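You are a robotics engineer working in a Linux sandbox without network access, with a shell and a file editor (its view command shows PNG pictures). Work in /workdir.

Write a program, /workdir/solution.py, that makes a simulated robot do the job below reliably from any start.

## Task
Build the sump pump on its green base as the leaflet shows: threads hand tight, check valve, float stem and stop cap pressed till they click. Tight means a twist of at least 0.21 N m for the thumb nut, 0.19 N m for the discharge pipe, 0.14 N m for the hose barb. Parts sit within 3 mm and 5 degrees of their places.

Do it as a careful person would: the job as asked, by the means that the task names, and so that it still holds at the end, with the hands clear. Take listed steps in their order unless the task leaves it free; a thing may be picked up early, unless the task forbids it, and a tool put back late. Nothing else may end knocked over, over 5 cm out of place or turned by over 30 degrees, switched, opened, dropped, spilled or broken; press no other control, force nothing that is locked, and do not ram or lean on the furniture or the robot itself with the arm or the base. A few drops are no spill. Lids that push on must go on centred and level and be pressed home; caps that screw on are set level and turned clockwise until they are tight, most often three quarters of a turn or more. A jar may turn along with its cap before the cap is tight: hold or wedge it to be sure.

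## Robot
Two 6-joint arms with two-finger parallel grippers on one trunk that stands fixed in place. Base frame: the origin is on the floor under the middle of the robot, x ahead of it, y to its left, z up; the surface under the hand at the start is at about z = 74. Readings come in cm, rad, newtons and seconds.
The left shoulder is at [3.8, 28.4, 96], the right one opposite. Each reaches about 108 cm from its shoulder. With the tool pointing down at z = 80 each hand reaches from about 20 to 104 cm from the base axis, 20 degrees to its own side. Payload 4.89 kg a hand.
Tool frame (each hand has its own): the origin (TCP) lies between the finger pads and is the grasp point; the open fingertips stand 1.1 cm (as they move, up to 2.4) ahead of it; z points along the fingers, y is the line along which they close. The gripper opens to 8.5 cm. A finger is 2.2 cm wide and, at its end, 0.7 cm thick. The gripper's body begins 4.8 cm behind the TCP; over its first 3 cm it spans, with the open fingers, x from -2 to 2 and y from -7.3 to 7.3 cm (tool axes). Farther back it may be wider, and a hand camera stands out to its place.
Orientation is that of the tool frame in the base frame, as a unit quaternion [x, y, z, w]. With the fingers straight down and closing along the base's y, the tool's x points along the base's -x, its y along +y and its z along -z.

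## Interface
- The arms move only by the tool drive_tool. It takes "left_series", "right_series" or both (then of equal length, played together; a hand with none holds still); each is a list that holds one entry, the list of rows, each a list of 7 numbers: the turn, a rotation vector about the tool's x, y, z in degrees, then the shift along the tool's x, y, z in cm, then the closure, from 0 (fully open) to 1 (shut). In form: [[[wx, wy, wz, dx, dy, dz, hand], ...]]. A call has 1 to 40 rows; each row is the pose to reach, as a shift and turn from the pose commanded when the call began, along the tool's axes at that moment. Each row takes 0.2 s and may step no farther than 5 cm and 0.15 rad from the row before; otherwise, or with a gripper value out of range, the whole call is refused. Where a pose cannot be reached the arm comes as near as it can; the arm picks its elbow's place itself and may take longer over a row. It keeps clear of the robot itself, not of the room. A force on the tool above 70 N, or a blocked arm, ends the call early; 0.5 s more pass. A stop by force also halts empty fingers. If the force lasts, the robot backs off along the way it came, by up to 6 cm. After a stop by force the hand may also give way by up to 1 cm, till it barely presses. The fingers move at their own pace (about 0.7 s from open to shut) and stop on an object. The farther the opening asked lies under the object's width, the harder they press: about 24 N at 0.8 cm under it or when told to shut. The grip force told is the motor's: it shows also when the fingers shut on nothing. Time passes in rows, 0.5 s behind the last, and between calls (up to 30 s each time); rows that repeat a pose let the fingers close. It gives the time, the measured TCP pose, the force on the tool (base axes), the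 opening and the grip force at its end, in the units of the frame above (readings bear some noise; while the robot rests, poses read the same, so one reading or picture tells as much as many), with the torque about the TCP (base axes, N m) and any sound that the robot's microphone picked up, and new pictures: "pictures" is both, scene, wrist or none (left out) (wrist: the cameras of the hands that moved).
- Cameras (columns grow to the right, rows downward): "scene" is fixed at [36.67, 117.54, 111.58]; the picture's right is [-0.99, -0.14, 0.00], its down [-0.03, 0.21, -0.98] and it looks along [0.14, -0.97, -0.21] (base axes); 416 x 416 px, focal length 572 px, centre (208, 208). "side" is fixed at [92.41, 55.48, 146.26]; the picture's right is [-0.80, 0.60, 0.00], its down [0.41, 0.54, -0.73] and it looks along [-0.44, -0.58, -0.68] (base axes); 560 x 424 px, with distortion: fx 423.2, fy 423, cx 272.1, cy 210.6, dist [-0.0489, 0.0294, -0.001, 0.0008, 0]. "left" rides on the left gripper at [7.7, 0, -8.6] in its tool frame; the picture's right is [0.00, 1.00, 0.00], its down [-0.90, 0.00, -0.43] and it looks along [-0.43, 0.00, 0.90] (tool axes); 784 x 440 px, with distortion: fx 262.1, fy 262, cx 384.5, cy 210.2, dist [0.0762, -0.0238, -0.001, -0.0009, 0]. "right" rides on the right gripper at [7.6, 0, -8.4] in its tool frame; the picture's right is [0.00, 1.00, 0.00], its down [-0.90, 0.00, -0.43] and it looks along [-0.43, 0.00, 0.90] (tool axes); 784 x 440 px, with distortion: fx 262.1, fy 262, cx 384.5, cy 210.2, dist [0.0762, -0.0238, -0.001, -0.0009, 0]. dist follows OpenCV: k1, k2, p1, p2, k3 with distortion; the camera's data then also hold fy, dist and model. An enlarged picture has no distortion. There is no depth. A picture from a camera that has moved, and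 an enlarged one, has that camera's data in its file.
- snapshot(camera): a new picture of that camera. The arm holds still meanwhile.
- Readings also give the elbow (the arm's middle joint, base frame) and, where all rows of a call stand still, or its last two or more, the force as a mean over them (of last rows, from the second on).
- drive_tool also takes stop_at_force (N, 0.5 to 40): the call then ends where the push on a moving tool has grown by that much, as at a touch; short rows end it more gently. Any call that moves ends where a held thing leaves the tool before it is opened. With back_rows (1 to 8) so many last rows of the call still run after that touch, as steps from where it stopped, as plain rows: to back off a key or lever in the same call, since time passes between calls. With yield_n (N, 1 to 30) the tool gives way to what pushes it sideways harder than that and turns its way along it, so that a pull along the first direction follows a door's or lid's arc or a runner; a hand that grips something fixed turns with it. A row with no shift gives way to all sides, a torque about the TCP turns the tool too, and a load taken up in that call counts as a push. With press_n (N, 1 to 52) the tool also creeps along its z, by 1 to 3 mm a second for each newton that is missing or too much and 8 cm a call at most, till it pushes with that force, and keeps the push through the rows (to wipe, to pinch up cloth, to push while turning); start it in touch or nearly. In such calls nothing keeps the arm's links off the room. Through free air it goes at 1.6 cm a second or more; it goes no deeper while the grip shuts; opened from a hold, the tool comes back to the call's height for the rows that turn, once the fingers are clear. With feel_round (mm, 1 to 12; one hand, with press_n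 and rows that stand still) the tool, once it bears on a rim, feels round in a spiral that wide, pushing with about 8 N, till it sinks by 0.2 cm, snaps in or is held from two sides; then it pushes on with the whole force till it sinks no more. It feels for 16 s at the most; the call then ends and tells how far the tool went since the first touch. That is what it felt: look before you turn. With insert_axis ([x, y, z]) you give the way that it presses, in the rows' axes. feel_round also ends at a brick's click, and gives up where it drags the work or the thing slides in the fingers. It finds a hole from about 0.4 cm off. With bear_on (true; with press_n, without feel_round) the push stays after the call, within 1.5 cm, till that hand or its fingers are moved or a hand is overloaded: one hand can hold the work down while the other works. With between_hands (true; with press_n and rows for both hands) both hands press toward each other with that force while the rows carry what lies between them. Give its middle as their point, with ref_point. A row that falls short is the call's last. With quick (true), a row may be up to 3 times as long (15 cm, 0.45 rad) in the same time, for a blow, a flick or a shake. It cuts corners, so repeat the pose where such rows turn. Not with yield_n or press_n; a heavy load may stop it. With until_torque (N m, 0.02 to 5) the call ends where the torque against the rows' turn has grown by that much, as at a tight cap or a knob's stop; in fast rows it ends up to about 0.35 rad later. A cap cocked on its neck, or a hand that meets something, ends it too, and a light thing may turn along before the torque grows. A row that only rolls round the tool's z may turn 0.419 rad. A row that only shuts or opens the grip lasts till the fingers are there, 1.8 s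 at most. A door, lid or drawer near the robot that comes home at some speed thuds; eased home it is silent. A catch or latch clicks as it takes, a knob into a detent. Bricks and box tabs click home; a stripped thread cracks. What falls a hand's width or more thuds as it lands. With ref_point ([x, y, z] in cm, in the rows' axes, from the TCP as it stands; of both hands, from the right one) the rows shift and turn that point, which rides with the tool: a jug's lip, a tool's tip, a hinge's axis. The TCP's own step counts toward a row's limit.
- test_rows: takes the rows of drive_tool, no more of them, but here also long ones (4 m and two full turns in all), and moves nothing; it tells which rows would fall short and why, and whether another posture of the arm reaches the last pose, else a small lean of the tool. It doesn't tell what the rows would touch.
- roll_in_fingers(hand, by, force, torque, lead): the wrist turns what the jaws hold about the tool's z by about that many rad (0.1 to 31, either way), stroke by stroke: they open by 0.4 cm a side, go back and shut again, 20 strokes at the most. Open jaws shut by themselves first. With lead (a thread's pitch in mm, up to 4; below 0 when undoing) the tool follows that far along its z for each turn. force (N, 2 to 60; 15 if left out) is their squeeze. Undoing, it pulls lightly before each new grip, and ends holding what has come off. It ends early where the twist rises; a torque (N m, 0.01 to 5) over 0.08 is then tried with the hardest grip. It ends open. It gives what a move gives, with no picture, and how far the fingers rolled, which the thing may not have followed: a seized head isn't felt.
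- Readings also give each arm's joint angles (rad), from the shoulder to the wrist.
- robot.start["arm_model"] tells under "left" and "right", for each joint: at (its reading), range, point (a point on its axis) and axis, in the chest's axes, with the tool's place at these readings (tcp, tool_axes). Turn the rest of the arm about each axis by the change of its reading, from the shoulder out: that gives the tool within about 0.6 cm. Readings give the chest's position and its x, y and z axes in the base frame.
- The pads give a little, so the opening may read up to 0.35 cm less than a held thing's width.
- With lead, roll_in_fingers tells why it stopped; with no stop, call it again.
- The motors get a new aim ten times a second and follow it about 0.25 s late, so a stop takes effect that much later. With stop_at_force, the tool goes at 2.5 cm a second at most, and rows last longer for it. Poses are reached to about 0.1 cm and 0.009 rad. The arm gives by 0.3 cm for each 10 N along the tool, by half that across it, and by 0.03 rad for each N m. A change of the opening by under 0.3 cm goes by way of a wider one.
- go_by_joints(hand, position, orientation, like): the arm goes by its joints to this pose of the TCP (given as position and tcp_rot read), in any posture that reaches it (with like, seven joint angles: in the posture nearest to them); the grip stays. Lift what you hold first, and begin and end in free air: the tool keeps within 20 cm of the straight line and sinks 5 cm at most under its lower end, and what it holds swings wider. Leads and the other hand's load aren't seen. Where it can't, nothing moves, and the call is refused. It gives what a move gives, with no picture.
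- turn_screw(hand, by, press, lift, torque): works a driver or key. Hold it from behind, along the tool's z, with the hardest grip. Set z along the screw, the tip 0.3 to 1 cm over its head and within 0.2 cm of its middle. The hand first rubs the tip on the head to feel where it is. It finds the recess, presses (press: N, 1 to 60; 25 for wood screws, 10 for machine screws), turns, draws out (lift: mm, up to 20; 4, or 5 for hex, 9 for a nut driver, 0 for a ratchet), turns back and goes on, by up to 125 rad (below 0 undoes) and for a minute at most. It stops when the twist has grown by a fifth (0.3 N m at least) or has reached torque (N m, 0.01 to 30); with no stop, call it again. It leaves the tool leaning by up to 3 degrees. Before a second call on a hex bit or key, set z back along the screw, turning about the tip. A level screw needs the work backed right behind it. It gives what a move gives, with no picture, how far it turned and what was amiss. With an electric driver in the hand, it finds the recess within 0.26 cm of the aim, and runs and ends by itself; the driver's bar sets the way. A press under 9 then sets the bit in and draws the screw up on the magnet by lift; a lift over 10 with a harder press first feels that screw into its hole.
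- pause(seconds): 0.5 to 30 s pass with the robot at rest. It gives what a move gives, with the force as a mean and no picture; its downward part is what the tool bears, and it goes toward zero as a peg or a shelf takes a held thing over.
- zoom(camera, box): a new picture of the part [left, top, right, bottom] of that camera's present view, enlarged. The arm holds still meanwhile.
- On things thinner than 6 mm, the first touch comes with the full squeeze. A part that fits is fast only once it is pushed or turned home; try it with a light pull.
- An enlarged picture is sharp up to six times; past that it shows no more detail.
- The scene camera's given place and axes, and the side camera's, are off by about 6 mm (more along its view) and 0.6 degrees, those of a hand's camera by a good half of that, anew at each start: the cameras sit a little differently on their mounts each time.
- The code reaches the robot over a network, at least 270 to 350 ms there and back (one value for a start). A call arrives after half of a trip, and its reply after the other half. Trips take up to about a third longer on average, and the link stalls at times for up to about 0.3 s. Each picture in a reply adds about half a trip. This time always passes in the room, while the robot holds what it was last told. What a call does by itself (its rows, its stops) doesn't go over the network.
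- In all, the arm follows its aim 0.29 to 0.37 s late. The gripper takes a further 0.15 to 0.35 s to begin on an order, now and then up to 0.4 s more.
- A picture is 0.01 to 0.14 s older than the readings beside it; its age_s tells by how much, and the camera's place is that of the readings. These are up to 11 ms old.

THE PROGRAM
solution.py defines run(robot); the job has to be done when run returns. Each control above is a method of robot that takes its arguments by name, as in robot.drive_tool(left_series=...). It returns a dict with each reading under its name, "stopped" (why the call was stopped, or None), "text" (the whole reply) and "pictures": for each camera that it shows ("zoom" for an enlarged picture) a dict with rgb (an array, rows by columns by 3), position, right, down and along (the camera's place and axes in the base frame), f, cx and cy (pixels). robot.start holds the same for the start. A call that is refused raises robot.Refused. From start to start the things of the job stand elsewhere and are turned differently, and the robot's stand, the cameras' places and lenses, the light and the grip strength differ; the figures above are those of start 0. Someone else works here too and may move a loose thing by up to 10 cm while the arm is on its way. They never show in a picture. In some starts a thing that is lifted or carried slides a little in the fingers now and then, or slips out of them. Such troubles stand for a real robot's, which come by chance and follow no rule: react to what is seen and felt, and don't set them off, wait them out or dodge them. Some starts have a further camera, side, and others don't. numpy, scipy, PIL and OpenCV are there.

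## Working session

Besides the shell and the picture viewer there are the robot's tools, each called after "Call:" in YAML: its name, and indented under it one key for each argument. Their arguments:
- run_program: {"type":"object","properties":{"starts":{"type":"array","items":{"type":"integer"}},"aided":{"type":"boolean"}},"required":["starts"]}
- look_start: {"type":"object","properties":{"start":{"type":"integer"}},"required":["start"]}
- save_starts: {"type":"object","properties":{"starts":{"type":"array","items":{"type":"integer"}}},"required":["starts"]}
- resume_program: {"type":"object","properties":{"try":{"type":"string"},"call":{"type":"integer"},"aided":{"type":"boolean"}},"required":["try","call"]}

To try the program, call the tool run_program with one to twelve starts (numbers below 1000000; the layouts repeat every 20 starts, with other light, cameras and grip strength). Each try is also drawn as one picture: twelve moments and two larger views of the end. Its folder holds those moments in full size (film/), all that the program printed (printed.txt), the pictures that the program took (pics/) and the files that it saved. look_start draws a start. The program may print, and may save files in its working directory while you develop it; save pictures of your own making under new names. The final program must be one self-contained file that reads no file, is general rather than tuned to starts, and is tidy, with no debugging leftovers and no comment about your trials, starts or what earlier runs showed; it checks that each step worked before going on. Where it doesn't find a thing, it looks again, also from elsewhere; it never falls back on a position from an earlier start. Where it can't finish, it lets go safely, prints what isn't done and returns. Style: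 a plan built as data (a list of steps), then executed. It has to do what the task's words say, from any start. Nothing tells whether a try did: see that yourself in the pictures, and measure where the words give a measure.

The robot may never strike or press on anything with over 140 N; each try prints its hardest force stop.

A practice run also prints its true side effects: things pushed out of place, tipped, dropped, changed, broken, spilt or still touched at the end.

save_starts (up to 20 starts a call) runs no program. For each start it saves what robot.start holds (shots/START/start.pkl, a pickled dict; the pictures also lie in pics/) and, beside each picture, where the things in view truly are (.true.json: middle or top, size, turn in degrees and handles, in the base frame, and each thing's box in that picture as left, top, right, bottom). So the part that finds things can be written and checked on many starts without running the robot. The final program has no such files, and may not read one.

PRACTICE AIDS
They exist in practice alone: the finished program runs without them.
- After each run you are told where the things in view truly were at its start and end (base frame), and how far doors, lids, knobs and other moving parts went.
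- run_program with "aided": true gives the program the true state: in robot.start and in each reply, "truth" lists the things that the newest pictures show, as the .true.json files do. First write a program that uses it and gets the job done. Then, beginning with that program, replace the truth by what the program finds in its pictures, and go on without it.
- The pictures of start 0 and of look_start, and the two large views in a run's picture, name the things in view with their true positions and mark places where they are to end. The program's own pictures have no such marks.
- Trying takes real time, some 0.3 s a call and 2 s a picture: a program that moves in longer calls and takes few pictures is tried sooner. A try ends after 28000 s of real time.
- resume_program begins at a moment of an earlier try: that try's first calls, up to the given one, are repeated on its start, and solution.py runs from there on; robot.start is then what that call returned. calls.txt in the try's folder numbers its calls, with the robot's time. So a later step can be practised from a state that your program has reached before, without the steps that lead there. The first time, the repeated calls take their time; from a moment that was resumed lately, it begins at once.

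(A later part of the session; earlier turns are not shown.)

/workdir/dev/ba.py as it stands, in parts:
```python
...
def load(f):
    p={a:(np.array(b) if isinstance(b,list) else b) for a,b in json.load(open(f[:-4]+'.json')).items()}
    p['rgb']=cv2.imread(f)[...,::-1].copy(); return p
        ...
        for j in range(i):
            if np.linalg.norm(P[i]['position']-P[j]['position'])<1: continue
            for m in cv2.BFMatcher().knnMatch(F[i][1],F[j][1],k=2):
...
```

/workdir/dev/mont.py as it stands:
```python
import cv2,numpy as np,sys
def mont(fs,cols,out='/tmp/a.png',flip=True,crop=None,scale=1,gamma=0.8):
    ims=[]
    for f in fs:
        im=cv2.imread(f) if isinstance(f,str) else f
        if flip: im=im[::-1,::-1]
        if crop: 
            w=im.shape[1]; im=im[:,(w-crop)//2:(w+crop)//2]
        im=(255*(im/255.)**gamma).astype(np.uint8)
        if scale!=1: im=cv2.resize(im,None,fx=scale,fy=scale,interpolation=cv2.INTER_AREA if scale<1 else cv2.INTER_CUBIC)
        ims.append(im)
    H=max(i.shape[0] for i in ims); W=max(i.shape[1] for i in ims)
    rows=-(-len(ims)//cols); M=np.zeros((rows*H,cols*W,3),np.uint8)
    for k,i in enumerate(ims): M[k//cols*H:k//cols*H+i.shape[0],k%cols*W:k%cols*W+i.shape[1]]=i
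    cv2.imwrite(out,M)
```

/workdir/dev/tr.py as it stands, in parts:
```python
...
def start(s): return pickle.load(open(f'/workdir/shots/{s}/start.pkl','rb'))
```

View /tmp/a.png

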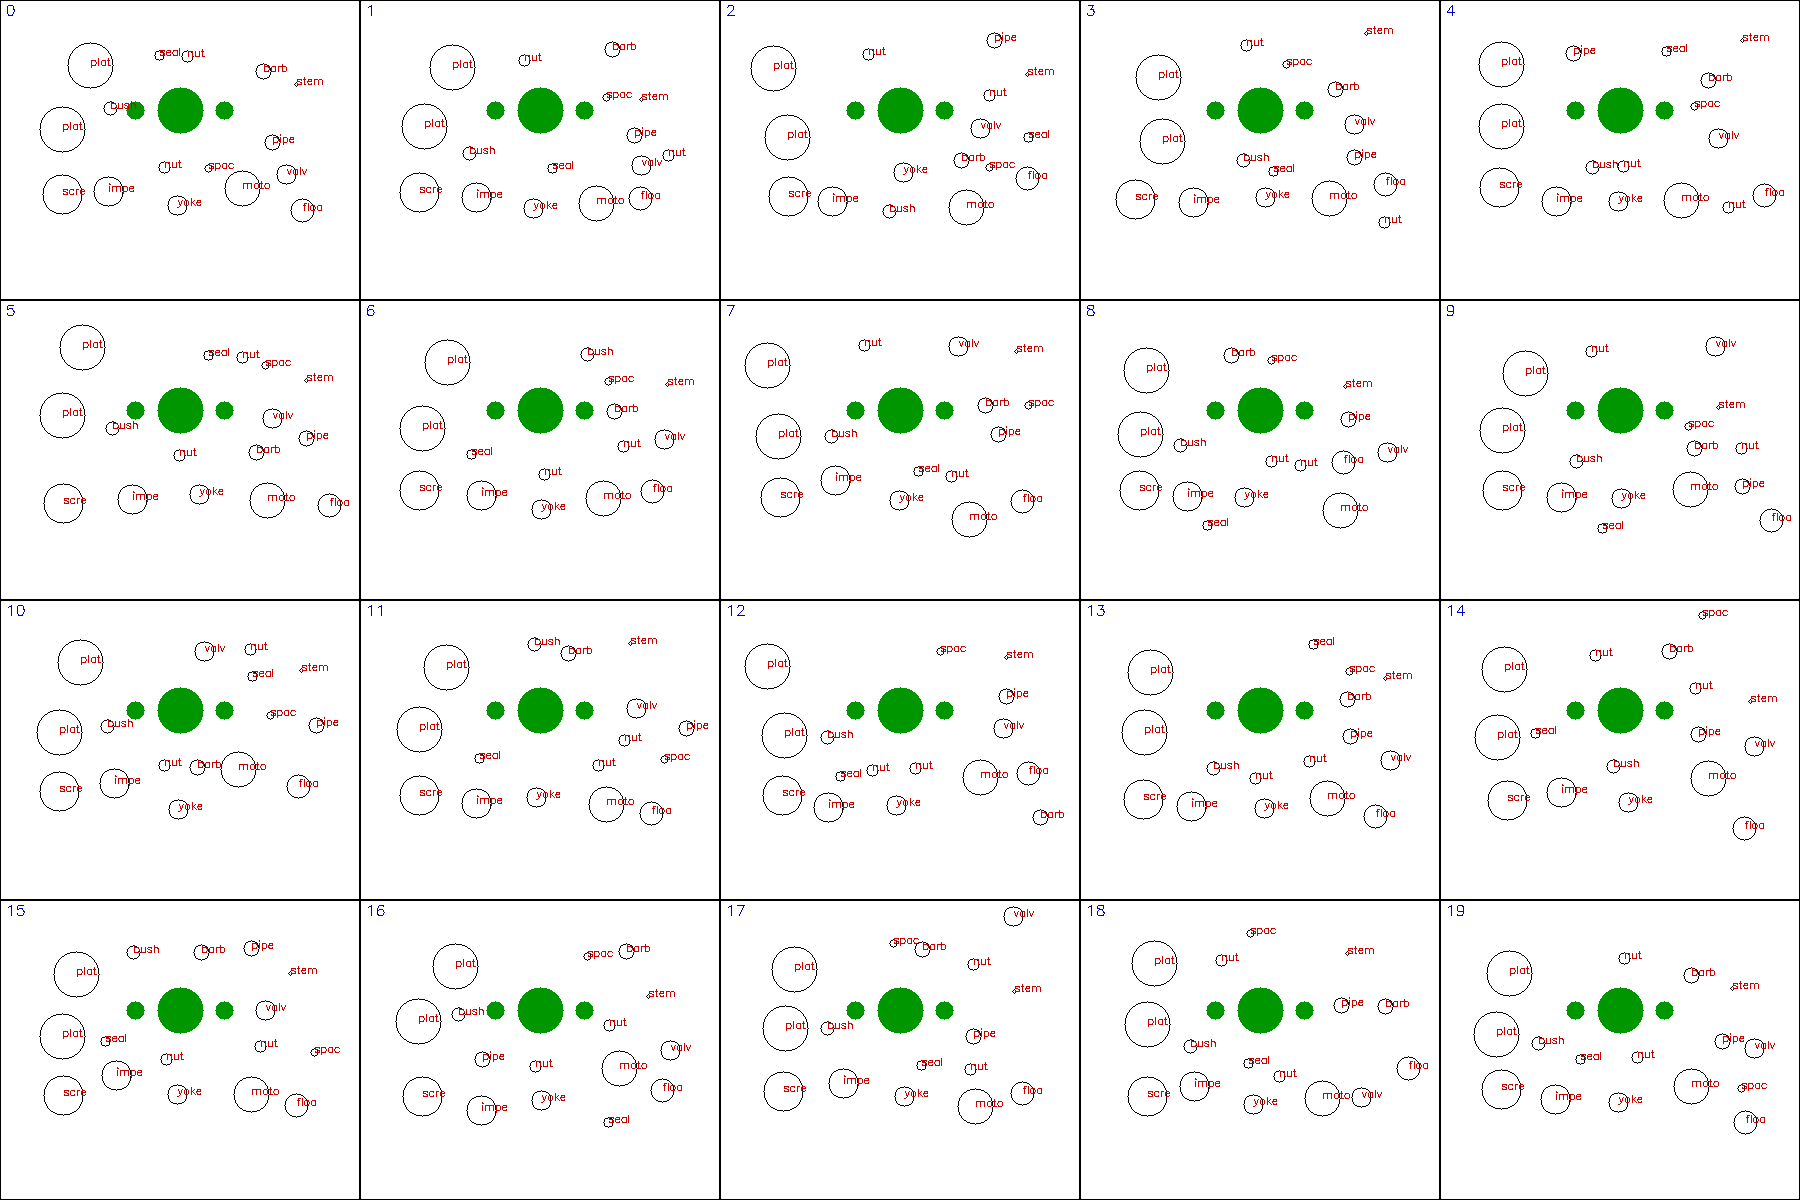

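```bash
mkdir -p /workdir/src; cd /workdir/src; cat > a_shapes.py <<'EOF'
"""Builds the sump pump on its green base, in the order of the leaflet.

Every part is found by matching a model of its edges to the pictures of the hand cameras. It is
gripped from above, measured again between the fingers, brought over its place and then set down,
pressed till it clicks or screwed tight, as PLAN says. Lengths are in cm, angles in rad.
"""
from dataclasses import dataclass

import cv2
import numpy as np
from scipy.ndimage import maximum_filter
from scipy.optimize import least_squares
from scipy.sparse.csgraph import dijkstra
from scipy.spatial.distance import cdist
from scipy.spatial.transform import Rotation as Rot

UP = np.array([0.0, 0.0, 1.0])


# ---------------------------------------------------------------------------------------------
# Poses and solids
# ---------------------------------------------------------------------------------------------

def unit(v):
    return v / np.maximum(np.linalg.norm(v, axis=-1, keepdims=True), 1e-9)


def wrap(angle):
    return (angle + np.pi) % (2 * np.pi) - np.pi


def line(a, b, step):
    """Evenly spaced points between a and b, and the direction at each."""
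    a, b = np.array(a, float), np.array(b, float)
    n = max(2, int(np.linalg.norm(b - a) / step))
    return a + ((np.arange(n) + 0.5) / n)[:, None] * (b - a), np.tile(unit(b - a), (n, 1))


def circle(x, y, z, radius, step):
    """Evenly spaced points on a level circle, and the direction at each."""
    a = np.linspace(0, 2 * np.pi, max(16, int(2 * np.pi * radius / step)), endpoint=False)
    return (np.c_[x + radius * np.cos(a), y + radius * np.sin(a), z + 0 * a],
            np.c_[-np.sin(a), np.cos(a), 0 * a])


class Pose:
    """A rigid placement: the turn R, then the shift t."""

    def __init__(self, t=(0, 0, 0), R=None):
        self.t = np.array(t, float)
        self.R = np.eye(3) if R is None else R

    def __call__(self, points):
        return np.asarray(points, float) @ self.R.T + self.t

    def __mul__(self, other):
        return Pose(self(other.t), self.R @ other.R)

    def inv(self):
        return Pose(-self.t @ self.R, self.R.T)

    def nudged(self, change):
        """Shifted by three numbers and turned by three more, in its own axes."""
        return self * Pose(change[:3], Rot.from_rotvec(change[3:6]).as_matrix())

    def shifted(self, shift):
        return Pose(self.t + shift, self.R)

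    @property
    def yaw(self):
        return np.arctan2(-self.R[0, 1], self.R[1, 1])

    @property
    def tilt(self):
        return np.arccos(np.clip(self.R[2, 2], -1, 1))


def upright(place, yaw=0.0):
    return Pose(place, Rot.from_euler("z", yaw).as_matrix())


class Lathe:
    """A body of revolution round a vertical axis, given by its outline of (radius, height)."""

    def __init__(self, outline, at=(0.0, 0.0)):
        self.outline = np.array(outline, float)
        self.at = np.array([*at, 0.0])

    def hit(self, eye, rays):
        """For each ray the least t at which eye + t * ray meets the body."""
        o = eye - self.at
        a0, b0, c0 = (rays[:, :2] ** 2).sum(1), rays[:, :2] @ o[:2], o[:2] @ o[:2]
        first = np.full(len(rays), np.inf)
        with np.errstate(all="ignore"):
            for (r0, z0), (r1, z1) in zip(self.outline, np.roll(self.outline, -1, 0)):
                if z0 == z1:
                    t = (z0 - o[2]) / rays[:, 2]
                    r = np.sqrt(a0 * t * t + 2 * b0 * t + c0)
                    first = np.where((t > 0) & ((r - r0) * (r - r1) <= 0), np.minimum(first, t), first)
                elif r0 or r1:
                    slope = (r1 - r0) / (z1 - z0)
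                    p, q = r0 + slope * (o[2] - z0), slope * rays[:, 2]
                    a, b, c = a0 - q * q, b0 - p * q, c0 - p * p
                    for sign in (-1, 1):
                        t = (sign * np.sqrt(b * b - a * c) - b) / a
                        z = o[2] + t * rays[:, 2]
                        first = np.where((t > 0) & ((z - z0) * (z - z1) <= 0), np.minimum(first, t), first)
        return first

    def edges(self, eye, step):
        """Its rims and its silhouette as seen from eye."""
        found = [circle(*self.at[:2], z, r, step) for r, z in self.outline if r]
        o = eye - self.at
        for (r0, z0), (r1, z1) in zip(self.outline, self.outline[1:]):
            if z1 - z0 > 0.25 and r0:
                cosine = (r0 + (r1 - r0) / (z1 - z0) * (o[2] - z0)) / max(np.hypot(*o[:2]), 1e-6)
                for side in (-1, 1) if abs(cosine) < 1 else ():
                    a = np.arctan2(o[1], o[0]) + side * np.arccos(cosine)
                    out = np.array([np.cos(a), np.sin(a), 0])
                    found.append(line(self.at + r0 * out + z0 * UP, self.at + r1 * out + z1 * UP, step))
        return found

    def balls(self):
        """Points (x, y, z, radius) whose surroundings cover the body."""
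        return [(*self.at[:2], z, r) for r, z in self.outline if r]


class Slab:
    """A box from corner low to corner high; holes (x, y, radius) show on its top."""

    def __init__(self, low, high, holes=()):
        self.low, self.high = np.minimum(low, high).astype(float), np.maximum(low, high).astype(float)
        self.holes = holes

    def hit(self, eye, rays):
        with np.errstate(all="ignore"):
            a, b = (self.low - eye) / rays, (self.high - eye) / rays
        enter, leave = np.minimum(a, b).max(1), np.maximum(a, b).min(1)
        return np.where((enter <= leave) & (enter > 0), enter, np.inf)

    def edges(self, eye, step):
        (x0, y0, z0), (x1, y1, z1) = self.low, self.high
        corners = [(x0, y0), (x1, y0), (x1, y1), (x0, y1), (x0, y0)]
        found = [line((*a, z), (*b, z), step) for a, b in zip(corners, corners[1:]) for z in (z0, z1)]
        return found + [circle(x, y, z1, r, step) for x, y, r in self.holes]

    def grid(self, step):
        """Points that fill the box."""
        axes = [np.linspace(a, b, int((b - a) / step) + 2) for a, b in zip(self.low, self.high)]
        return np.stack(np.meshgrid(*axes), -1).reshape(-1, 3)

    def balls(self):
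        return [(*p, 0.3) for p in self.grid(1.0)]


EOF
cat > b_kit.py <<'EOF'
# ---------------------------------------------------------------------------------------------
# The kit and the plan
# ---------------------------------------------------------------------------------------------

@dataclass(eq=False)
class Kind:
    """A kind of part. Heights count from its foot."""
    name: str
    bodies: list
    rings: list         # (radius, height) of the rims that show best from above
    patch: tuple        # (radius, height) of a circle on which its colour shows
    colour: str
    width: float = 0    # between the fingers
    tips: float = 0     # height of the fingertips when it is gripped
    aside: float = 0    # how far from its axis it is gripped
    rests_at: float = 0  # height of its foot over the bench

    @property
    def height(self):
        return max(ball[2] for body in self.bodies for ball in body.balls())

    @property
    def radius(self):
        return max(np.hypot(x, y) + r for body in self.bodies for x, y, _, r in body.balls())


def turned(*outline):
    return [Lathe(outline)]


ROD_X, ROD_TOP, SOCKET_Y, BOSS_Y = 6.0, 18.5, 9.8, -9.8
BASE = Kind("green base", [
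    Lathe([(0, 0), (5.2, 0), (5.2, 4.2), (4.2, 4.2), (4.0, 4.0), (4.0, 1.4), (0.4, 1.4), (0.4, 2.87),
           (0.27, 3.0), (0, 3.0)]),
    Lathe([(0, 1.0), (1.2, 1.0), (1.2, 3.4), (0.78, 3.4), (0.64, 3.26), (0.64, 1.4), (0, 1.4)], (0, SOCKET_Y)),
    Lathe([(0, 1.0), (1.9, 1.0), (1.9, 3.35), (1.2, 3.35), (1.2, 4.56), (0, 4.56)], (0, BOSS_Y)),
    *[Lathe([(0, 1.0), (0.3, 1.0), (0.3, 18.35), (0.15, ROD_TOP), (0, ROD_TOP)], (x, 0)) for x in (-ROD_X, ROD_X)],
], [(5.2, 4.2), (4.1, 4.1)], (4.7, 4.2), "green")
BUSH = Kind("thrust bush", turned((0.45, 0), (1.6, 0), (1.6, 0.8), (0.56, 0.8), (0.45, 0.69)),
            [(1.6, 0.8), (0.5, 0.8)], (1.1, 0.8), "brass", 3.2, 0.2)
IMPELLER = Kind("impeller", turned((0, 0), (3.4, 0), (3.4, 0.35), (1.0, 0.35), (1.0, 2.4), (0.5, 2.4),
                                   (0.5, 8.33), (0.32, 8.5), (0, 8.5)),
                [(3.4, 0.35)], (2.3, 0.7), "orange", 1.0, 4.6)
INLET = Kind("inlet plate", turned((1.7, 0), (3.95, 0), (3.95, 0.6), (5.2, 0.6), (5.2, 1.8), (4.82, 1.8),
                                   (4.64, 1.62), (4.64, 1.2), (2.2, 1.2), (2.2, 2.5), (1.7, 2.5)),
             [(5.2, 1.8), (1.7, 2.5)], (3.6, 1.2), "black", 4.4, 1.45)
SCREEN = Kind("intake screen", turned((4.2, 0), (4.6, 0), (4.6, 2.78), (4.2, 2.78)),
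              [(4.6, 2.8), (4.2, 2.8)], (4.4, 2.8), "pale", 0.4, 1.5, aside=4.4)
PLATE = Kind("seal plate", turned((0.55, 0), (4.15, 0), (4.15, 0.65), (5.2, 0.65), (5.2, 1.3), (2.0, 1.3),
                                  (2.0, 2.56), (1.84, 2.7), (1.4, 2.7), (1.24, 2.56), (1.24, 1.5), (0.55, 1.5)),
             [(5.2, 1.3), (1.3, 2.65)], (3.8, 1.3), "grey", 4.0, 1.55)
SEAL = Kind("shaft seal", turned((0.54, 0), (1.2, 0), (1.2, 1.1), (0.65, 1.1), (0.54, 1.0)),
            [(1.2, 1.1), (0.57, 1.1)], (0.9, 1.1), "red", 2.4, 0.5)
MOTOR = Kind("pump motor", turned((0, 0), (4.2, 0), (4.2, 7.0), (3.7, 7.5), (1.6, 7.5), (1.6, 9.8), (1.4, 10),
                                  (0, 10)),
             [(4.2, 7.0), (1.55, 9.9)], (3.2, 7.5), "blue", 3.2, 7.8)
YOKE = Kind("pump yoke", [Slab((-7.5, -2.4, 0), (7.5, 2.4, 1), [(-ROD_X, 0, 0.42), (0, 0, 1.72), (ROD_X, 0, 0.42)])],
            [(1.72, 1.0)], (2.1, 1.0), "yellow", 4.8, 0.2)
NUT = Kind("thumb nut", turned((0.32, 0), (1.47, 0), (1.47, 1.5), (0.32, 1.5)),
           [(1.47, 1.5), (0.32, 1.5)], (0.95, 1.5), "brass", 3.0, 0.35)
PIPE = Kind("discharge pipe", turned((0, 0), (1.87, 0), (1.87, 1.65), (1.74, 1.8), (1.34, 1.8), (1.34, 8.3),
                                     (1.14, 8.5), (0, 8.5)),
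            [(1.3, 8.35)], (0.7, 8.5), "white", 2.7, 6.0)
VALVE = Kind("check valve", turned((0, 0), (1.9, 0), (1.9, 2.46), (2.3, 2.46), (2.3, 4.5), (2.0, 4.8), (1.2, 4.8),
                                   (1.2, 6), (0, 6)),
             [(2.3, 4.5), (1.2, 6.0)], (0.7, 6.0), "grey", 4.6, 2.5)
BARB = Kind("hose barb", turned((0, 0), (1.79, 0), (1.79, 1.62), (1.65, 1.78), (1.12, 1.78), (1.12, 4.2),
                                (0.98, 5), (0.78, 5), (0.78, 2), (0, 2)),
            [(0.8, 5.0), (1.79, 1.65)], (0.95, 4.5), "brass", 3.6, 0.3)
STEM = Kind("float stem", turned((0, 0), (0.6, 0), (0.6, 14.85), (0.45, 15), (0, 15)),
            [(0.57, 14.9)], (0.25, 14.7), "white", 1.2, 10.5, rests_at=0.8)
SPACER = Kind("float spacer", turned((0.66, 0), (1.1, 0), (1.1, 3.0), (0.76, 3.0), (0.66, 2.9)),
              [(1.1, 3.0), (0.7, 3.0)], (0.92, 3.0), "yellow", 2.2, 1.9)
FLOAT = Kind("float", turned((0.68, 0), (2.1, 0), (2.7, 0.6), (2.7, 4.4), (2.1, 5), (0.9, 5), (0.68, 4.8)),
             [(2.7, 4.4), (0.72, 4.85)], (1.5, 5.0), "black", 5.4, 3.0)
CAP = Kind("stop cap", turned((0, 0), (1.19, 0), (1.19, 1.5), (1.03, 1.62), (0, 1.62)),
           [(1.17, 1.52)], (0.45, 1.6), "red", 2.4, 0.3)
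KINDS = [BUSH, IMPELLER, INLET, SCREEN, PLATE, SEAL, MOTOR, YOKE, NUT, NUT, PIPE, VALVE, BARB, STEM, SPACER, FLOAT, CAP]


EOF
cat > c_vision.py <<'EOF'
# ---------------------------------------------------------------------------------------------
# Vision
# ---------------------------------------------------------------------------------------------

class View:
    """A picture without distortion, and its camera as corrected for the error of the mount."""

    def __init__(self, pic, mount):
        u, _, vt = np.linalg.svd(np.c_[pic["right"], pic["down"], pic["along"]])
        self.told = Pose(pic["position"], u @ vt)
        self.camera = self.told.nudged(mount)
        self.K = np.array([[pic["f"], 0, pic["cx"]], [0, pic.get("fy", pic["f"]), pic["cy"]], [0, 0, 1]])
        self.rgb = cv2.undistort(pic["rgb"], self.K, np.array(pic["dist"])) if "dist" in pic else pic["rgb"]
        self.size = np.array(self.rgb.shape[1::-1])
        self.log = np.log(cv2.GaussianBlur(self.rgb.astype(np.float32), (0, 0), 0.7) + 15)
        self.blockers = []      # (pose, bodies) of the hand that carries the camera

    def project(self, points, camera=None):
        p = (camera or self.camera).inv()(points) @ self.K.T
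        return p[..., :2] / np.maximum(p[..., 2:], 1e-3)

    def inside(self, uv, margin=2):
        return ((uv > margin) & (uv < self.size - 1 - margin)).all(-1)

    def sample(self, uv):
        uv = uv.astype(np.float32)
        return cv2.remap(self.log, uv[..., 0], uv[..., 1], cv2.INTER_LINEAR, borderMode=cv2.BORDER_REPLICATE)

    def scale(self, point):
        """Pixels for each cm at that point."""
        return self.K[0, 0] / max(self.camera.inv()(point)[2], 1.0)

    def shows(self, points, blockers=()):
        """Which of the points lie in the picture and are not hidden."""
        seen = self.inside(self.project(points))
        rays = points - self.camera.t
        near = 1 - 0.12 / np.linalg.norm(rays, axis=1)
        for pose, bodies in [*self.blockers, *blockers]:
            for body in bodies:
                seen &= body.hit(pose.inv()(self.camera.t), rays @ pose.R) > near
        return seen

    def from_above(self, corner, shape, z, cell):
        """The picture laid flat on the level z: rows run along x from corner, columns along y."""
        axes = np.array([[0, cell, corner[0]], [cell, 0, corner[1]], [0, 0, z]]) - np.outer(self.camera.t, UP)
        return cv2.warpPerspective(self.log, self.K @ self.camera.R.T @ axes, shape[::-1],
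                                   flags=cv2.INTER_LINEAR | cv2.WARP_INVERSE_MAP, borderMode=cv2.BORDER_REPLICATE)


class Trace:
    """The visible edges of a model in one view, each with the picture's contrast across it."""

    def __init__(self, view, kind, pose, blockers, reach):
        self.view = view
        self.scale = view.scale(pose(UP * kind.height / 2))
        eye = pose.inv()(view.camera.t)
        pieces = [piece for body in kind.bodies for piece in body.edges(eye, 5 / self.scale)]
        points, along = (np.vstack(column) for column in zip(*pieces))
        own = view.shows(pose(points), [(pose, kind.bodies)])
        points, along = points[own], along[own]
        seen = view.shows(pose(points), blockers) if len(points) else np.zeros(0, bool)
        self.points, along = points[seen], along[seen]
        self.uv = view.project(pose(self.points))
        tangent = unit(view.project(pose(self.points + 0.01 * along)) - self.uv)
        self.normal = tangent @ [[0, 1], [-1, 0]]
        self.reach = int(reach * self.scale) + 3
        self.contrast = np.zeros((len(self.points), 2 * self.reach + 1))
        if len(self.points):
            across = self.uv[:, None] + np.arange(-self.reach - 1, self.reach + 2)[:, None] * self.normal[:, None]
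            a, b, c = (view.sample(across + s * tangent[:, None]) for s in (-2, 0, 2))
            mean = (a + b + c) / 3
            self.contrast = np.maximum(np.linalg.norm(mean[:, 2:] - mean[:, :-2], axis=-1) / 2
                                       - np.linalg.norm(a - c, axis=-1)[:, 1:-1] / 4, 0)

    def offsets(self, pose, camera=None):
        """How many pixels each edge point moves across its edge if the model stands at pose."""
        return ((self.view.project(pose(self.points), camera) - self.uv) * self.normal).sum(-1)

    def support(self, offsets):
        """How well the picture bears the edges out, summed, for each row of offsets."""
        index = np.clip(np.rint(offsets).astype(int) + self.reach, 0, 2 * self.reach)
        contrast = self.contrast[np.arange(len(self.points)), index]
        return (contrast / (contrast + 0.04)).sum(-1)

    def nearest(self, spread):
        """Offset and weight of the picture's edge next to each point; spread is in pixels."""
        c = self.contrast
        peak = (c[:, 1:-1] >= c[:, :-2]) & (c[:, 1:-1] > c[:, 2:])
        where = np.arange(1 - self.reach, self.reach)
        weight = peak * c[:, 1:-1] / (c[:, 1:-1] + 0.03)
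        row, best = np.arange(len(c)), (weight * np.exp(-0.5 * (where / spread) ** 2)).argmax(1)
        left, middle, right = (c[row, best + k] for k in range(3))
        return where[best] + 0.5 * (left - right) / np.minimum(left - 2 * middle + right, -1e-6), weight[row, best]

    def agreement(self):
        """The share of the edge points that have an edge of the picture on them."""
        tolerance = max(1.0, 0.035 * self.scale)
        offset, weight = self.nearest(tolerance)
        return float(np.mean((abs(offset) < tolerance) * np.minimum(weight * 2.5, 1))) if len(offset) else 0.0


def slide(views, kind, pose, blockers, axes, span):
    """The pose, shifted along the given axes by up to span, at which the edges match best."""
    traces = [Trace(view, kind, pose, blockers, 1.5 * span) for view in views]
    steps = np.linspace(-span, span, int(np.clip(2 * span * max(t.scale for t in traces) / 1.2, 9, 61)) | 1)
    shifts = np.stack(np.meshgrid(*[steps] * len(axes)), -1).reshape(-1, len(axes))
    support = sum(t.support(shifts @ np.array([t.offsets(pose.shifted(0.1 * a)) / 0.1 for a in axes])) for t in traces)
    return pose.shifted(shifts[np.argmax(support)] @ axes)


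def settle_edges(views, kind, pose, blockers, freedom):
    """The pose refined on the edges. freedom: how far it may shift and turn in its own six axes."""
    free = np.flatnonzero(freedom)
    scale = np.array(freedom, float)[free]

    def posed(x):
        change = np.zeros(6)
        change[free] = x * scale
        return pose.nudged(change)

    x = np.zeros(len(free))
    for spread in (0.12, 0.06, 0.03):
        traces = [Trace(view, kind, posed(x), blockers, 2 * spread) for view in views]
        aims = [t.nearest(max(1.0, spread * t.scale)) for t in traces]

        def misfit(x):
            errors = [w * np.arcsinh((t.offsets(posed(x)) - aim) / max(0.5, spread * t.scale / 3))
                      for t, (aim, w) in zip(traces, aims)]
            return np.concatenate([*errors, 3 * x])

        x = least_squares(misfit, x, loss="soft_l1", max_nfev=12, diff_step=1e-3).x
    return posed(x)


def agreement(views, kind, pose, blockers):
    """The share of the model's visible edges that the views bear out, and how many points that is."""
    traces = [Trace(view, kind, pose, blockers, 0.1) for view in views]
    count = sum(len(t.points) for t in traces)
    return sum(t.agreement() * len(t.points) for t in traces) / max(count, 1), count


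EOF
cd ../dev; cat > t_fit.py <<'EOF'
import glob
exec(''.join(open(f).read() for f in sorted(glob.glob('/workdir/src/[abc]_*.py'))))
from ba import load
from mont import mont
import time
HE=np.load('he0.npy')
def views(*pats):
    return [View(load(f),HE) for p in pats for f in sorted(glob.glob('/workdir/runs/009_start0/z_'+p+'.png')+glob.glob('/workdir/runs/005_start0/z_'+p+'.png'))]
def draw(v,kind,pose,bl=(),crop=True,S=1):
    t=Trace(v,kind,pose,bl,0.1); im=v.rgb[...,::-1].copy(); tol=max(1,.035*t.scale); o,w=t.nearest(tol)
    if S!=1: im=cv2.resize(im,None,fx=S,fy=S,interpolation=cv2.INTER_CUBIC)
    for (u,vv),a,b in zip((t.uv+.5)*S-.5,o,w): cv2.circle(im,(int(round(u)),int(round(vv))),1,(0,255,0) if abs(a)<tol and b>.25 else (255,0,255),-1)
    return im
if __name__=='__main__':
  ims=[]
  for kind,pat,x,y,yaw in [(BUSH,'*thrustbush',67.7,16.4,0),(IMPELLER,'*impeller',49.4,16.8,0),(INLET,'*inletplate',63.1,27.2,0),(SCREEN,'*screen',48.6,27.2,0),(PLATE,'*sealplate',77.2,20.9,0),(SEAL,'*shaftseal',79.6,5.6,0),(MOTOR,'*motor',49.9,-13,0),(YOKE,'*yoke',46.2,1.5,82),(NUT,'P2_nut',54.6,4.5,0),(PIPE,'*pipe',60.1,-19.5,0),(VALVE,'*valve',53,-22.6,0),(BARB,'*barb',76,-17.5,0),(STEM,'*stem',73.1,-25,0),(SPACER,'*spacer',54.3,-5.4,0),(FLOAT,'*_float',45,-26.3,0),(CAP,'*_cap',62.8,-27.1,0),(BASE,'B[0-4]_base',67.5,.5,0)]:
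    V=views(pat); out=[]; t0=time.time()
    for k,v in enumerate(V):
        p=slide([v],kind,upright([x,y,74+kind.rests_at],np.radians(yaw)),[],np.eye(3)[:2],0.6)
        p=settle_edges([v],kind,p,[],[.3,.3,0,0,0,.05 if kind in(YOKE,BASE) else 0])
        out.append('(%.2f %.2f|%.2f)'%(p.t[0]-x,p.t[1]-y,agreement([v],kind,p,[])[0]))
        if k==0: ims.append(draw(v,kind,p))
    print(kind.name,*out,'%.2fs'%((time.time()-t0)/len(V)))
  mont(ims[:16],4,crop=480,gamma=1)
EOF
python3 t_fit.py
```

```text
thrust bush (-0.12 0.17|0.75) (-0.06 0.11|0.87) (-0.11 0.11|0.84) 0.09s
impeller (-0.09 0.14|0.92) (-0.07 0.09|0.94) (-0.13 0.13|0.87) 0.08s
inlet plate (-0.13 0.14|0.86) (-0.10 0.09|0.82) (-0.16 0.11|0.87) 0.10s
intake screen (-0.08 0.11|0.73) (-0.09 0.09|0.66) (-0.11 0.06|0.72) 0.08s
seal plate (-0.08 0.17|0.94) (-0.04 0.12|0.92) (-0.07 0.14|0.92) 0.07s
shaft seal (-0.10 0.15|0.71) (-0.07 0.14|0.85) 0.04s
pump motor (-0.07 0.14|0.88) (-0.07 0.14|0.85) (-0.08 0.15|0.88) (-0.08 0.14|0.83) 0.06s
pump yoke (-0.07 0.08|0.67) (-0.04 0.12|0.80) 0.04s
thumb nut (-0.04 0.06|0.80) 0.06s
discharge pipe (-0.04 0.13|0.82) (-0.08 0.15|0.86) (-0.09 0.13|0.64) 0.05s
check valve (-0.10 0.13|0.93) (-0.11 0.14|0.91) (-0.13 0.21|0.50) (-0.14 0.14|0.91) 0.09s
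hose barb (-0.04 0.08|0.83) (-0.11 0.09|0.74) (-0.06 0.07|0.77) 0.05s
float stem (-0.13 0.07|0.76) (-0.09 0.14|0.78) 0.03s
float spacer (-0.12 0.14|0.92) (-0.13 0.16|0.90) 0.05s
float (-0.08 0.05|0.98) (-0.06 0.13|0.73) (-0.11 0.06|0.97) 0.07s
stop cap (-0.01 0.07|0.88) (-0.04 0.06|0.68) (-0.07 0.04|0.84) 0.03s
green base (-0.08 0.08|0.84) (-0.11 0.08|0.81) (-0.10 0.08|0.80) (-0.11 0.09|0.81) (-0.12 0.08|0.79) 0.09s
```

View /tmp/a.png

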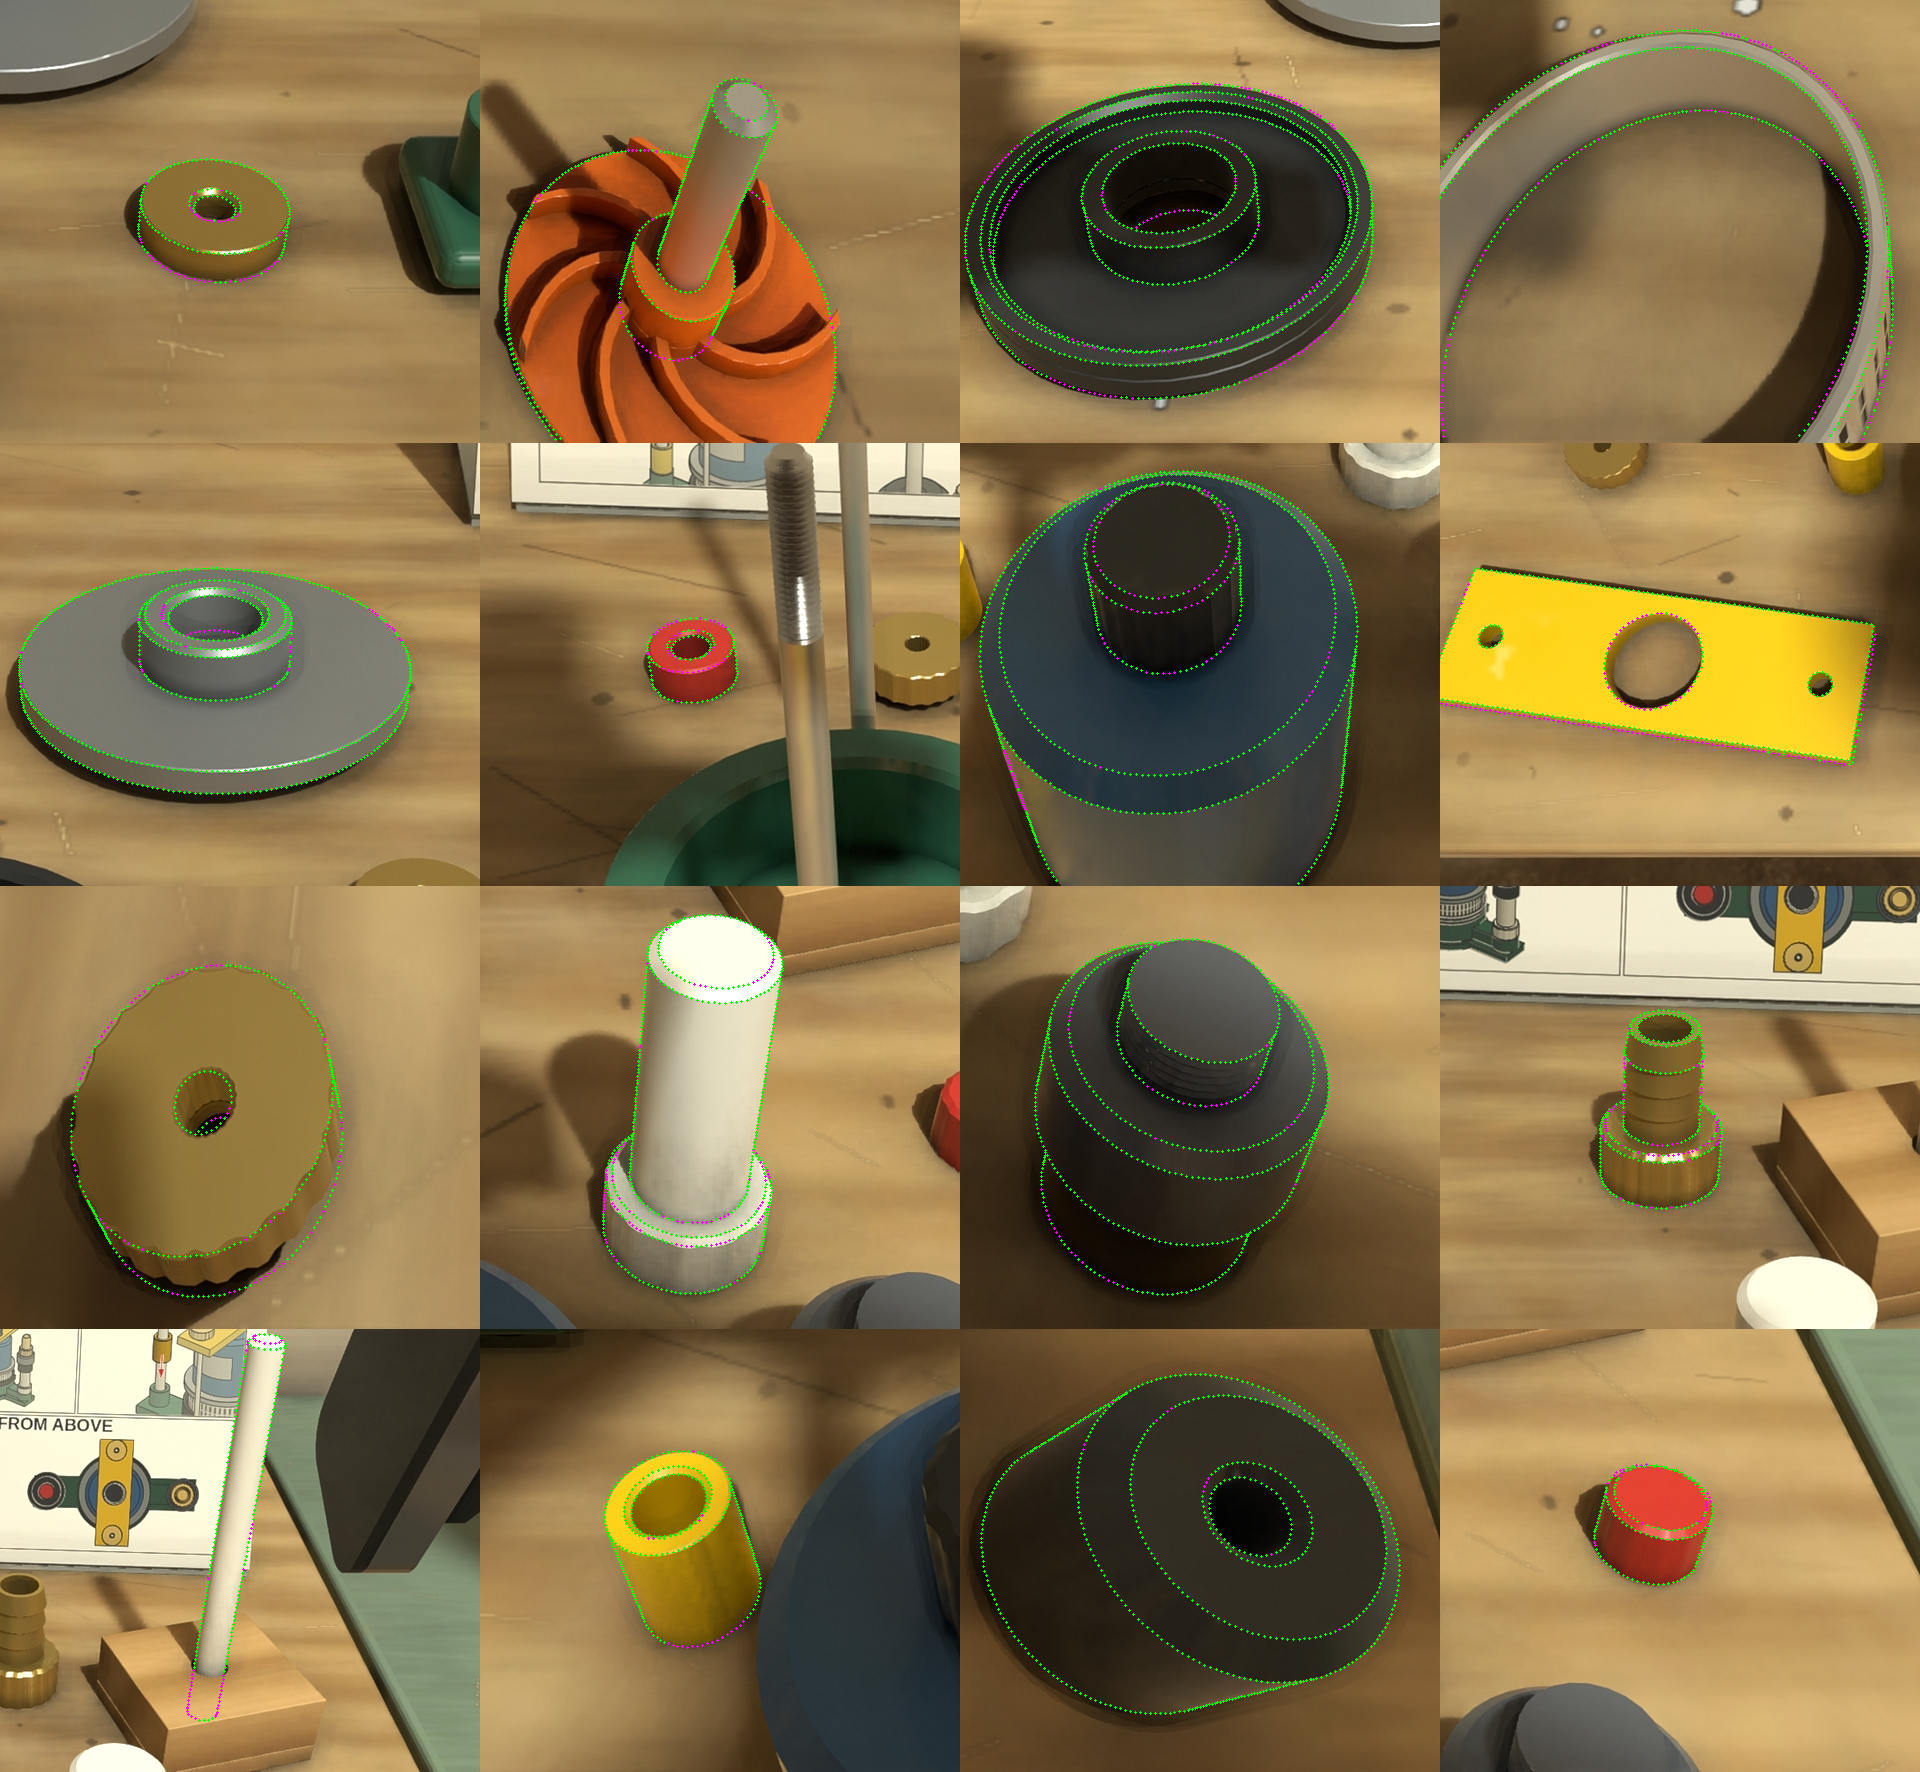

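```bash
cd /workdir/src; python3 - <<'EOF'
s=open('b_kit.py').read()
s=s.replace("turned((0.32, 0), (1.47, 0), (1.47, 1.5), (0.32, 1.5))","turned((0.32, 0), (0.8, 0), (0.8, 0.3), (1.47, 0.3), (1.47, 1.5), (0.32, 1.5))")
s=s.replace("(0, 0, 1.72)","(0, 0, 1.69)").replace("[(1.72, 1.0)]","[(1.69, 1.0)]")
open('b_kit.py','w').write(s)
EOF
cat > d_search.py <<'EOF'
CELL = 0.1


def ring_map(view, kind, corner, shape, foot):
    """For each cell of a level grid, how well the rims of a part standing there show in the view."""
    total = np.zeros(shape, np.float32)
    for radius, z in kind.rings:
        flat = view.from_above(corner, shape, foot + z, CELL)
        gx, gy = (cv2.Sobel(flat, cv2.CV_32F, *order, scale=1 / 8) for order in ((0, 1), (1, 0)))
        size = np.sqrt((gx * gx + gy * gy).sum(-1))
        weight = 1 / ((size + 0.002) * (size + 0.03))
        n = int(radius / CELL) + 3
        x, y = np.mgrid[-n:n + 1, -n:n + 1]
        ring, angle = np.exp(-0.5 * (np.hypot(x, y) - radius / CELL) ** 2), 2 * np.arctan2(y, x)
        for field, part in ((gx * gx - gy * gy, np.cos(angle)), (2 * gx * gy, np.sin(angle))):
            total += cv2.filter2D(field.sum(-1) * weight, -1, (ring * part / ring.sum()).astype(np.float32))
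    return total / len(kind.rings)


EOF
cat > e_arm.py <<'EOF'
# ---------------------------------------------------------------------------------------------
# The arms
# ---------------------------------------------------------------------------------------------

OPEN = 8.5
DOWN = np.diag([-1.0, 1.0, -1.0])


class Trouble(Exception):
    """Something did not go as it should."""


def pointing_down(place, yaw):
    return upright(place, yaw) * Pose(R=DOWN)


def tip_lead(gap):
    """How far the fingertips stand ahead of the TCP at this opening."""
    return np.sqrt(5.7 ** 2 - (gap / 2 - 0.55) ** 2) - 3.28


def hand_bodies(gap):
    """The gripper with its camera at this opening, in the tool frame."""
    y, tip = gap / 2, tip_lead(gap)
    finger = [((-1.1, y, tip - 3.75), (1.1, y + 0.72, tip)),
              ((-1.1, y, tip - 3.75), (1.1, y + 1.4, tip - 0.6)),
              ((-1.45, y, tip - 4.3), (1.45, y + 1.8, tip - 3.7)),
              ((-1.45, y / 2, tip - 5.4), (1.45, min(y + 3.4, 7.4), tip - 4.2)),
              ((-1.45, 0, tip - 7.0), (1.45, min(y + 4.6, 7.4), tip - 5.4)),
              ((-1.45, 0, -9.3), (1.45, 6.3 + y / 4, tip - 7.0))]
    fixed = [((-2.0, -4.2, -10.0), (2.0, 4.2, -4.8)), ((-3.3, -3.3, -19.0), (3.3, 3.3, -10.0)),
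             ((-5.4, -1.6, -11.8), (-3.0, 1.6, -8.2))]
    return [Slab(np.multiply(a, (1, s, 1)), np.multiply(b, (1, s, 1))) for a, b in finger for s in (-1, 1)] + \
           [Slab(a, b) for a, b in fixed]


CAMERA_BODY = Slab((3.3, -1.3, -12.5), (9.6, 1.3, -8.2))


class Arm:
    """One arm with its gripper and its camera."""

    def __init__(self, robot, side):
        self.robot, self.side = robot, side
        self.sign = 1 if side == "left" else -1
        model = robot.start["arm_model"][side]
        joint = np.array(model["point"])
        across = np.array(model["axis"][1])
        self.shoulder = joint[0] + robot.start["chest position"]
        self.inset = abs((joint[6] - joint[0]) @ across)
        self.links = sum(np.linalg.norm(np.cross(joint[b] - joint[a], across)) for a, b in ((1, 3), (3, 4)))
        self.wrist = np.linalg.norm((joint[6] - joint[5])[:2]), joint[5][2] - model["tcp"][2]
        self.closure = 0.0
        self.mount = np.zeros(6)        # error of the camera's mount
        self.read(robot.start)
        self.eye = self.tool.inv() * View(robot.start["pictures"][side], self.mount).told

    def read(self, reply):
        self.reply = reply
        self.tool = Pose(self.get("position"), Rot.from_quat(self.get("tcp_rot")).as_matrix())
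        self.gap = self.get("finger_gap")
        return reply

    def get(self, name):
        return self.reply.get(f"{self.side}_{name}")

    def heading(self, place):
        """The direction in which the arm points when its wrist is at that place."""
        x, y = (np.asarray(place)[..., k] - self.shoulder[k] for k in (0, 1))
        return np.arctan2(y, x) + self.sign * np.arcsin(np.minimum(self.inset / np.hypot(x, y), 1))

    def roll(self, pose):
        """The turn of the last joint at that pose."""
        return wrap(pose.yaw - self.heading(pose.t))

    def slack(self, pose):
        """By how much the arm could still stretch at that pose."""
        point = pose.t - self.wrist[1] * pose.R[:, 2]
        heading = self.heading(point)
        across = np.array([-np.sin(heading), np.cos(heading), 0])
        point = point - self.wrist[0] * unit(np.cross(pose.R[:, 2], across))
        return self.links - np.linalg.norm(np.cross(point - self.shoulder, across))

    def between(self, a, b, step):
        """Poses from a to b, close enough for rows, that keep the last joint off its end."""
        turn = self.roll(b) + self.heading(b.t) - self.roll(a) - self.heading(a.t)
        lean = Rot.from_matrix(b.R @ (upright((0, 0, 0), turn).R @ a.R).T).as_rotvec()
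        n = int(max(np.linalg.norm(b.t - a.t) / step, np.hypot(turn, np.linalg.norm(lean)) / 0.135)) + 1
        return [Pose(a.t + s * (b.t - a.t), Rot.from_rotvec(s * lean).as_matrix() @ upright((0, 0, 0), s * turn).R @ a.R)
                for s in np.arange(1, n + 1) / n]

    def drive(self, poses, **options):
        """Plays the poses as rows, counted from where the tool is. Returns why it stopped, or None."""
        origin = self.tool
        while poses:
            rows = []
            for pose in poses[:40]:
                step = origin.inv() * pose
                turn = Rot.from_matrix(step.R).as_rotvec(degrees=True)
                if np.linalg.norm(turn) > 150:
                    break
                rows.append([*turn.tolist(), *step.t.tolist(), float(self.closure)])
            if self.read(self.robot.drive_tool(**{f"{self.side}_series": [rows]}, **options))["stopped"]:
                return self.reply["stopped"]
            origin, poses = poses[len(rows) - 1], poses[len(rows):]
        return None

    def move(self, *goals, step=4.0, **options):
        """Goes through the goals on straight lines. Returns why it stopped, or None."""
        poses = [self.tool]
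        for goal in goals:
            poses += self.between(poses[-1], goal, step)
        return self.drive(poses[1:] + poses[-1:], **options)

    def picture(self, point, across):
        """An enlarged view of about so many cm round that point."""
        full = self.robot.start["pictures"][self.side]
        height, width = full["rgb"].shape[:2]
        p = (self.tool * self.eye.nudged(self.mount)).inv()(point)
        half = np.clip(full["f"] * across / 2 / p[2], height / 12, height / 2) * np.array([width / height, 1])
        ray = p[:2] / p[2]
        k1, k2 = full.get("dist", (0, 0))[:2]
        middle = ray * (1 + k1 * (ray @ ray) + k2 * (ray @ ray) ** 2) * full["f"] + (full["cx"], full["cy"])
        middle = np.clip(middle, half, (width, height) - half)
        box = np.rint([*(middle - half), *(middle + half)]).astype(int).tolist()
        view = View(self.robot.zoom(camera=self.side, box=box)["pictures"]["zoom"], self.mount)
        view.blockers = [(view.told * self.eye.inv(), hand_bodies(self.gap))]
        return view


EOF
cd ..; cat src/[a-e]_*.py > solution.py; cat >> solution.py <<'EOF'
import pickle,time
def run(robot):
    t0=time.time()
    A={s:Arm(robot,s) for s in ('left','right')}
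    out={'survey':[],'cal':{'left':[],'right':[]},'pos':robot.start['left_position']}
    def keep(a,v,lst):
        lst.append(dict(side=a.side,told=(v.told.t,v.told.R),K=v.K,rgb=v.rgb,tool=(a.tool.t,a.tool.R),eye=(a.eye.t,a.eye.R)))
    park=lambda a:a.move(pointing_down((45,52*a.sign,110),0))
    park(A['right'])
    base=None
    for a in A.values():
        for y in (29,5):
            a.move(pointing_down((62,y*a.sign,110),-a.sign*np.pi/2))
            v=a.picture(a.tool((0,0,36)),37); keep(a,v,out['survey'])
            if base is None and y==5:
                m=ring_map(v,BASE,(40,-25),(500,500),74)
                c=v.from_above((40,-25),(500,500),78.2,CELL); g=cv2.blur(((c[...,1]-c[...,0])>0.15).astype(np.float32),(60,60))
                i=np.unravel_index((m*g).argmax(),m.shape); base=np.array([40+i[0]*CELL,-25+i[1]*CELL,74]); print(base,m[i],g[i])
        for yaw,lean in ((-90*a.sign,0),(0,15),(90*a.sign,0),(45*a.sign,-20)):
            p=upright(base+[0,0,4],np.radians(yaw))*Pose(R=Rot.from_euler('y',-lean,degrees=True).as_matrix())*Pose((0,0,21),DOWN)
            a.move(p); a.move(p)
            keep(a,a.picture(base+[0,0,4],19),out['cal'][a.side]); print(a.side,round(a.slack(p),1),(a.tool.t-p.t).round(2),a.get('joint angles'),round(a.roll(p),3))
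        park(a)
    pickle.dump(out,open('data.pkl','wb')); print(time.time()-t0)
EOF
```

```text
(no output)
```

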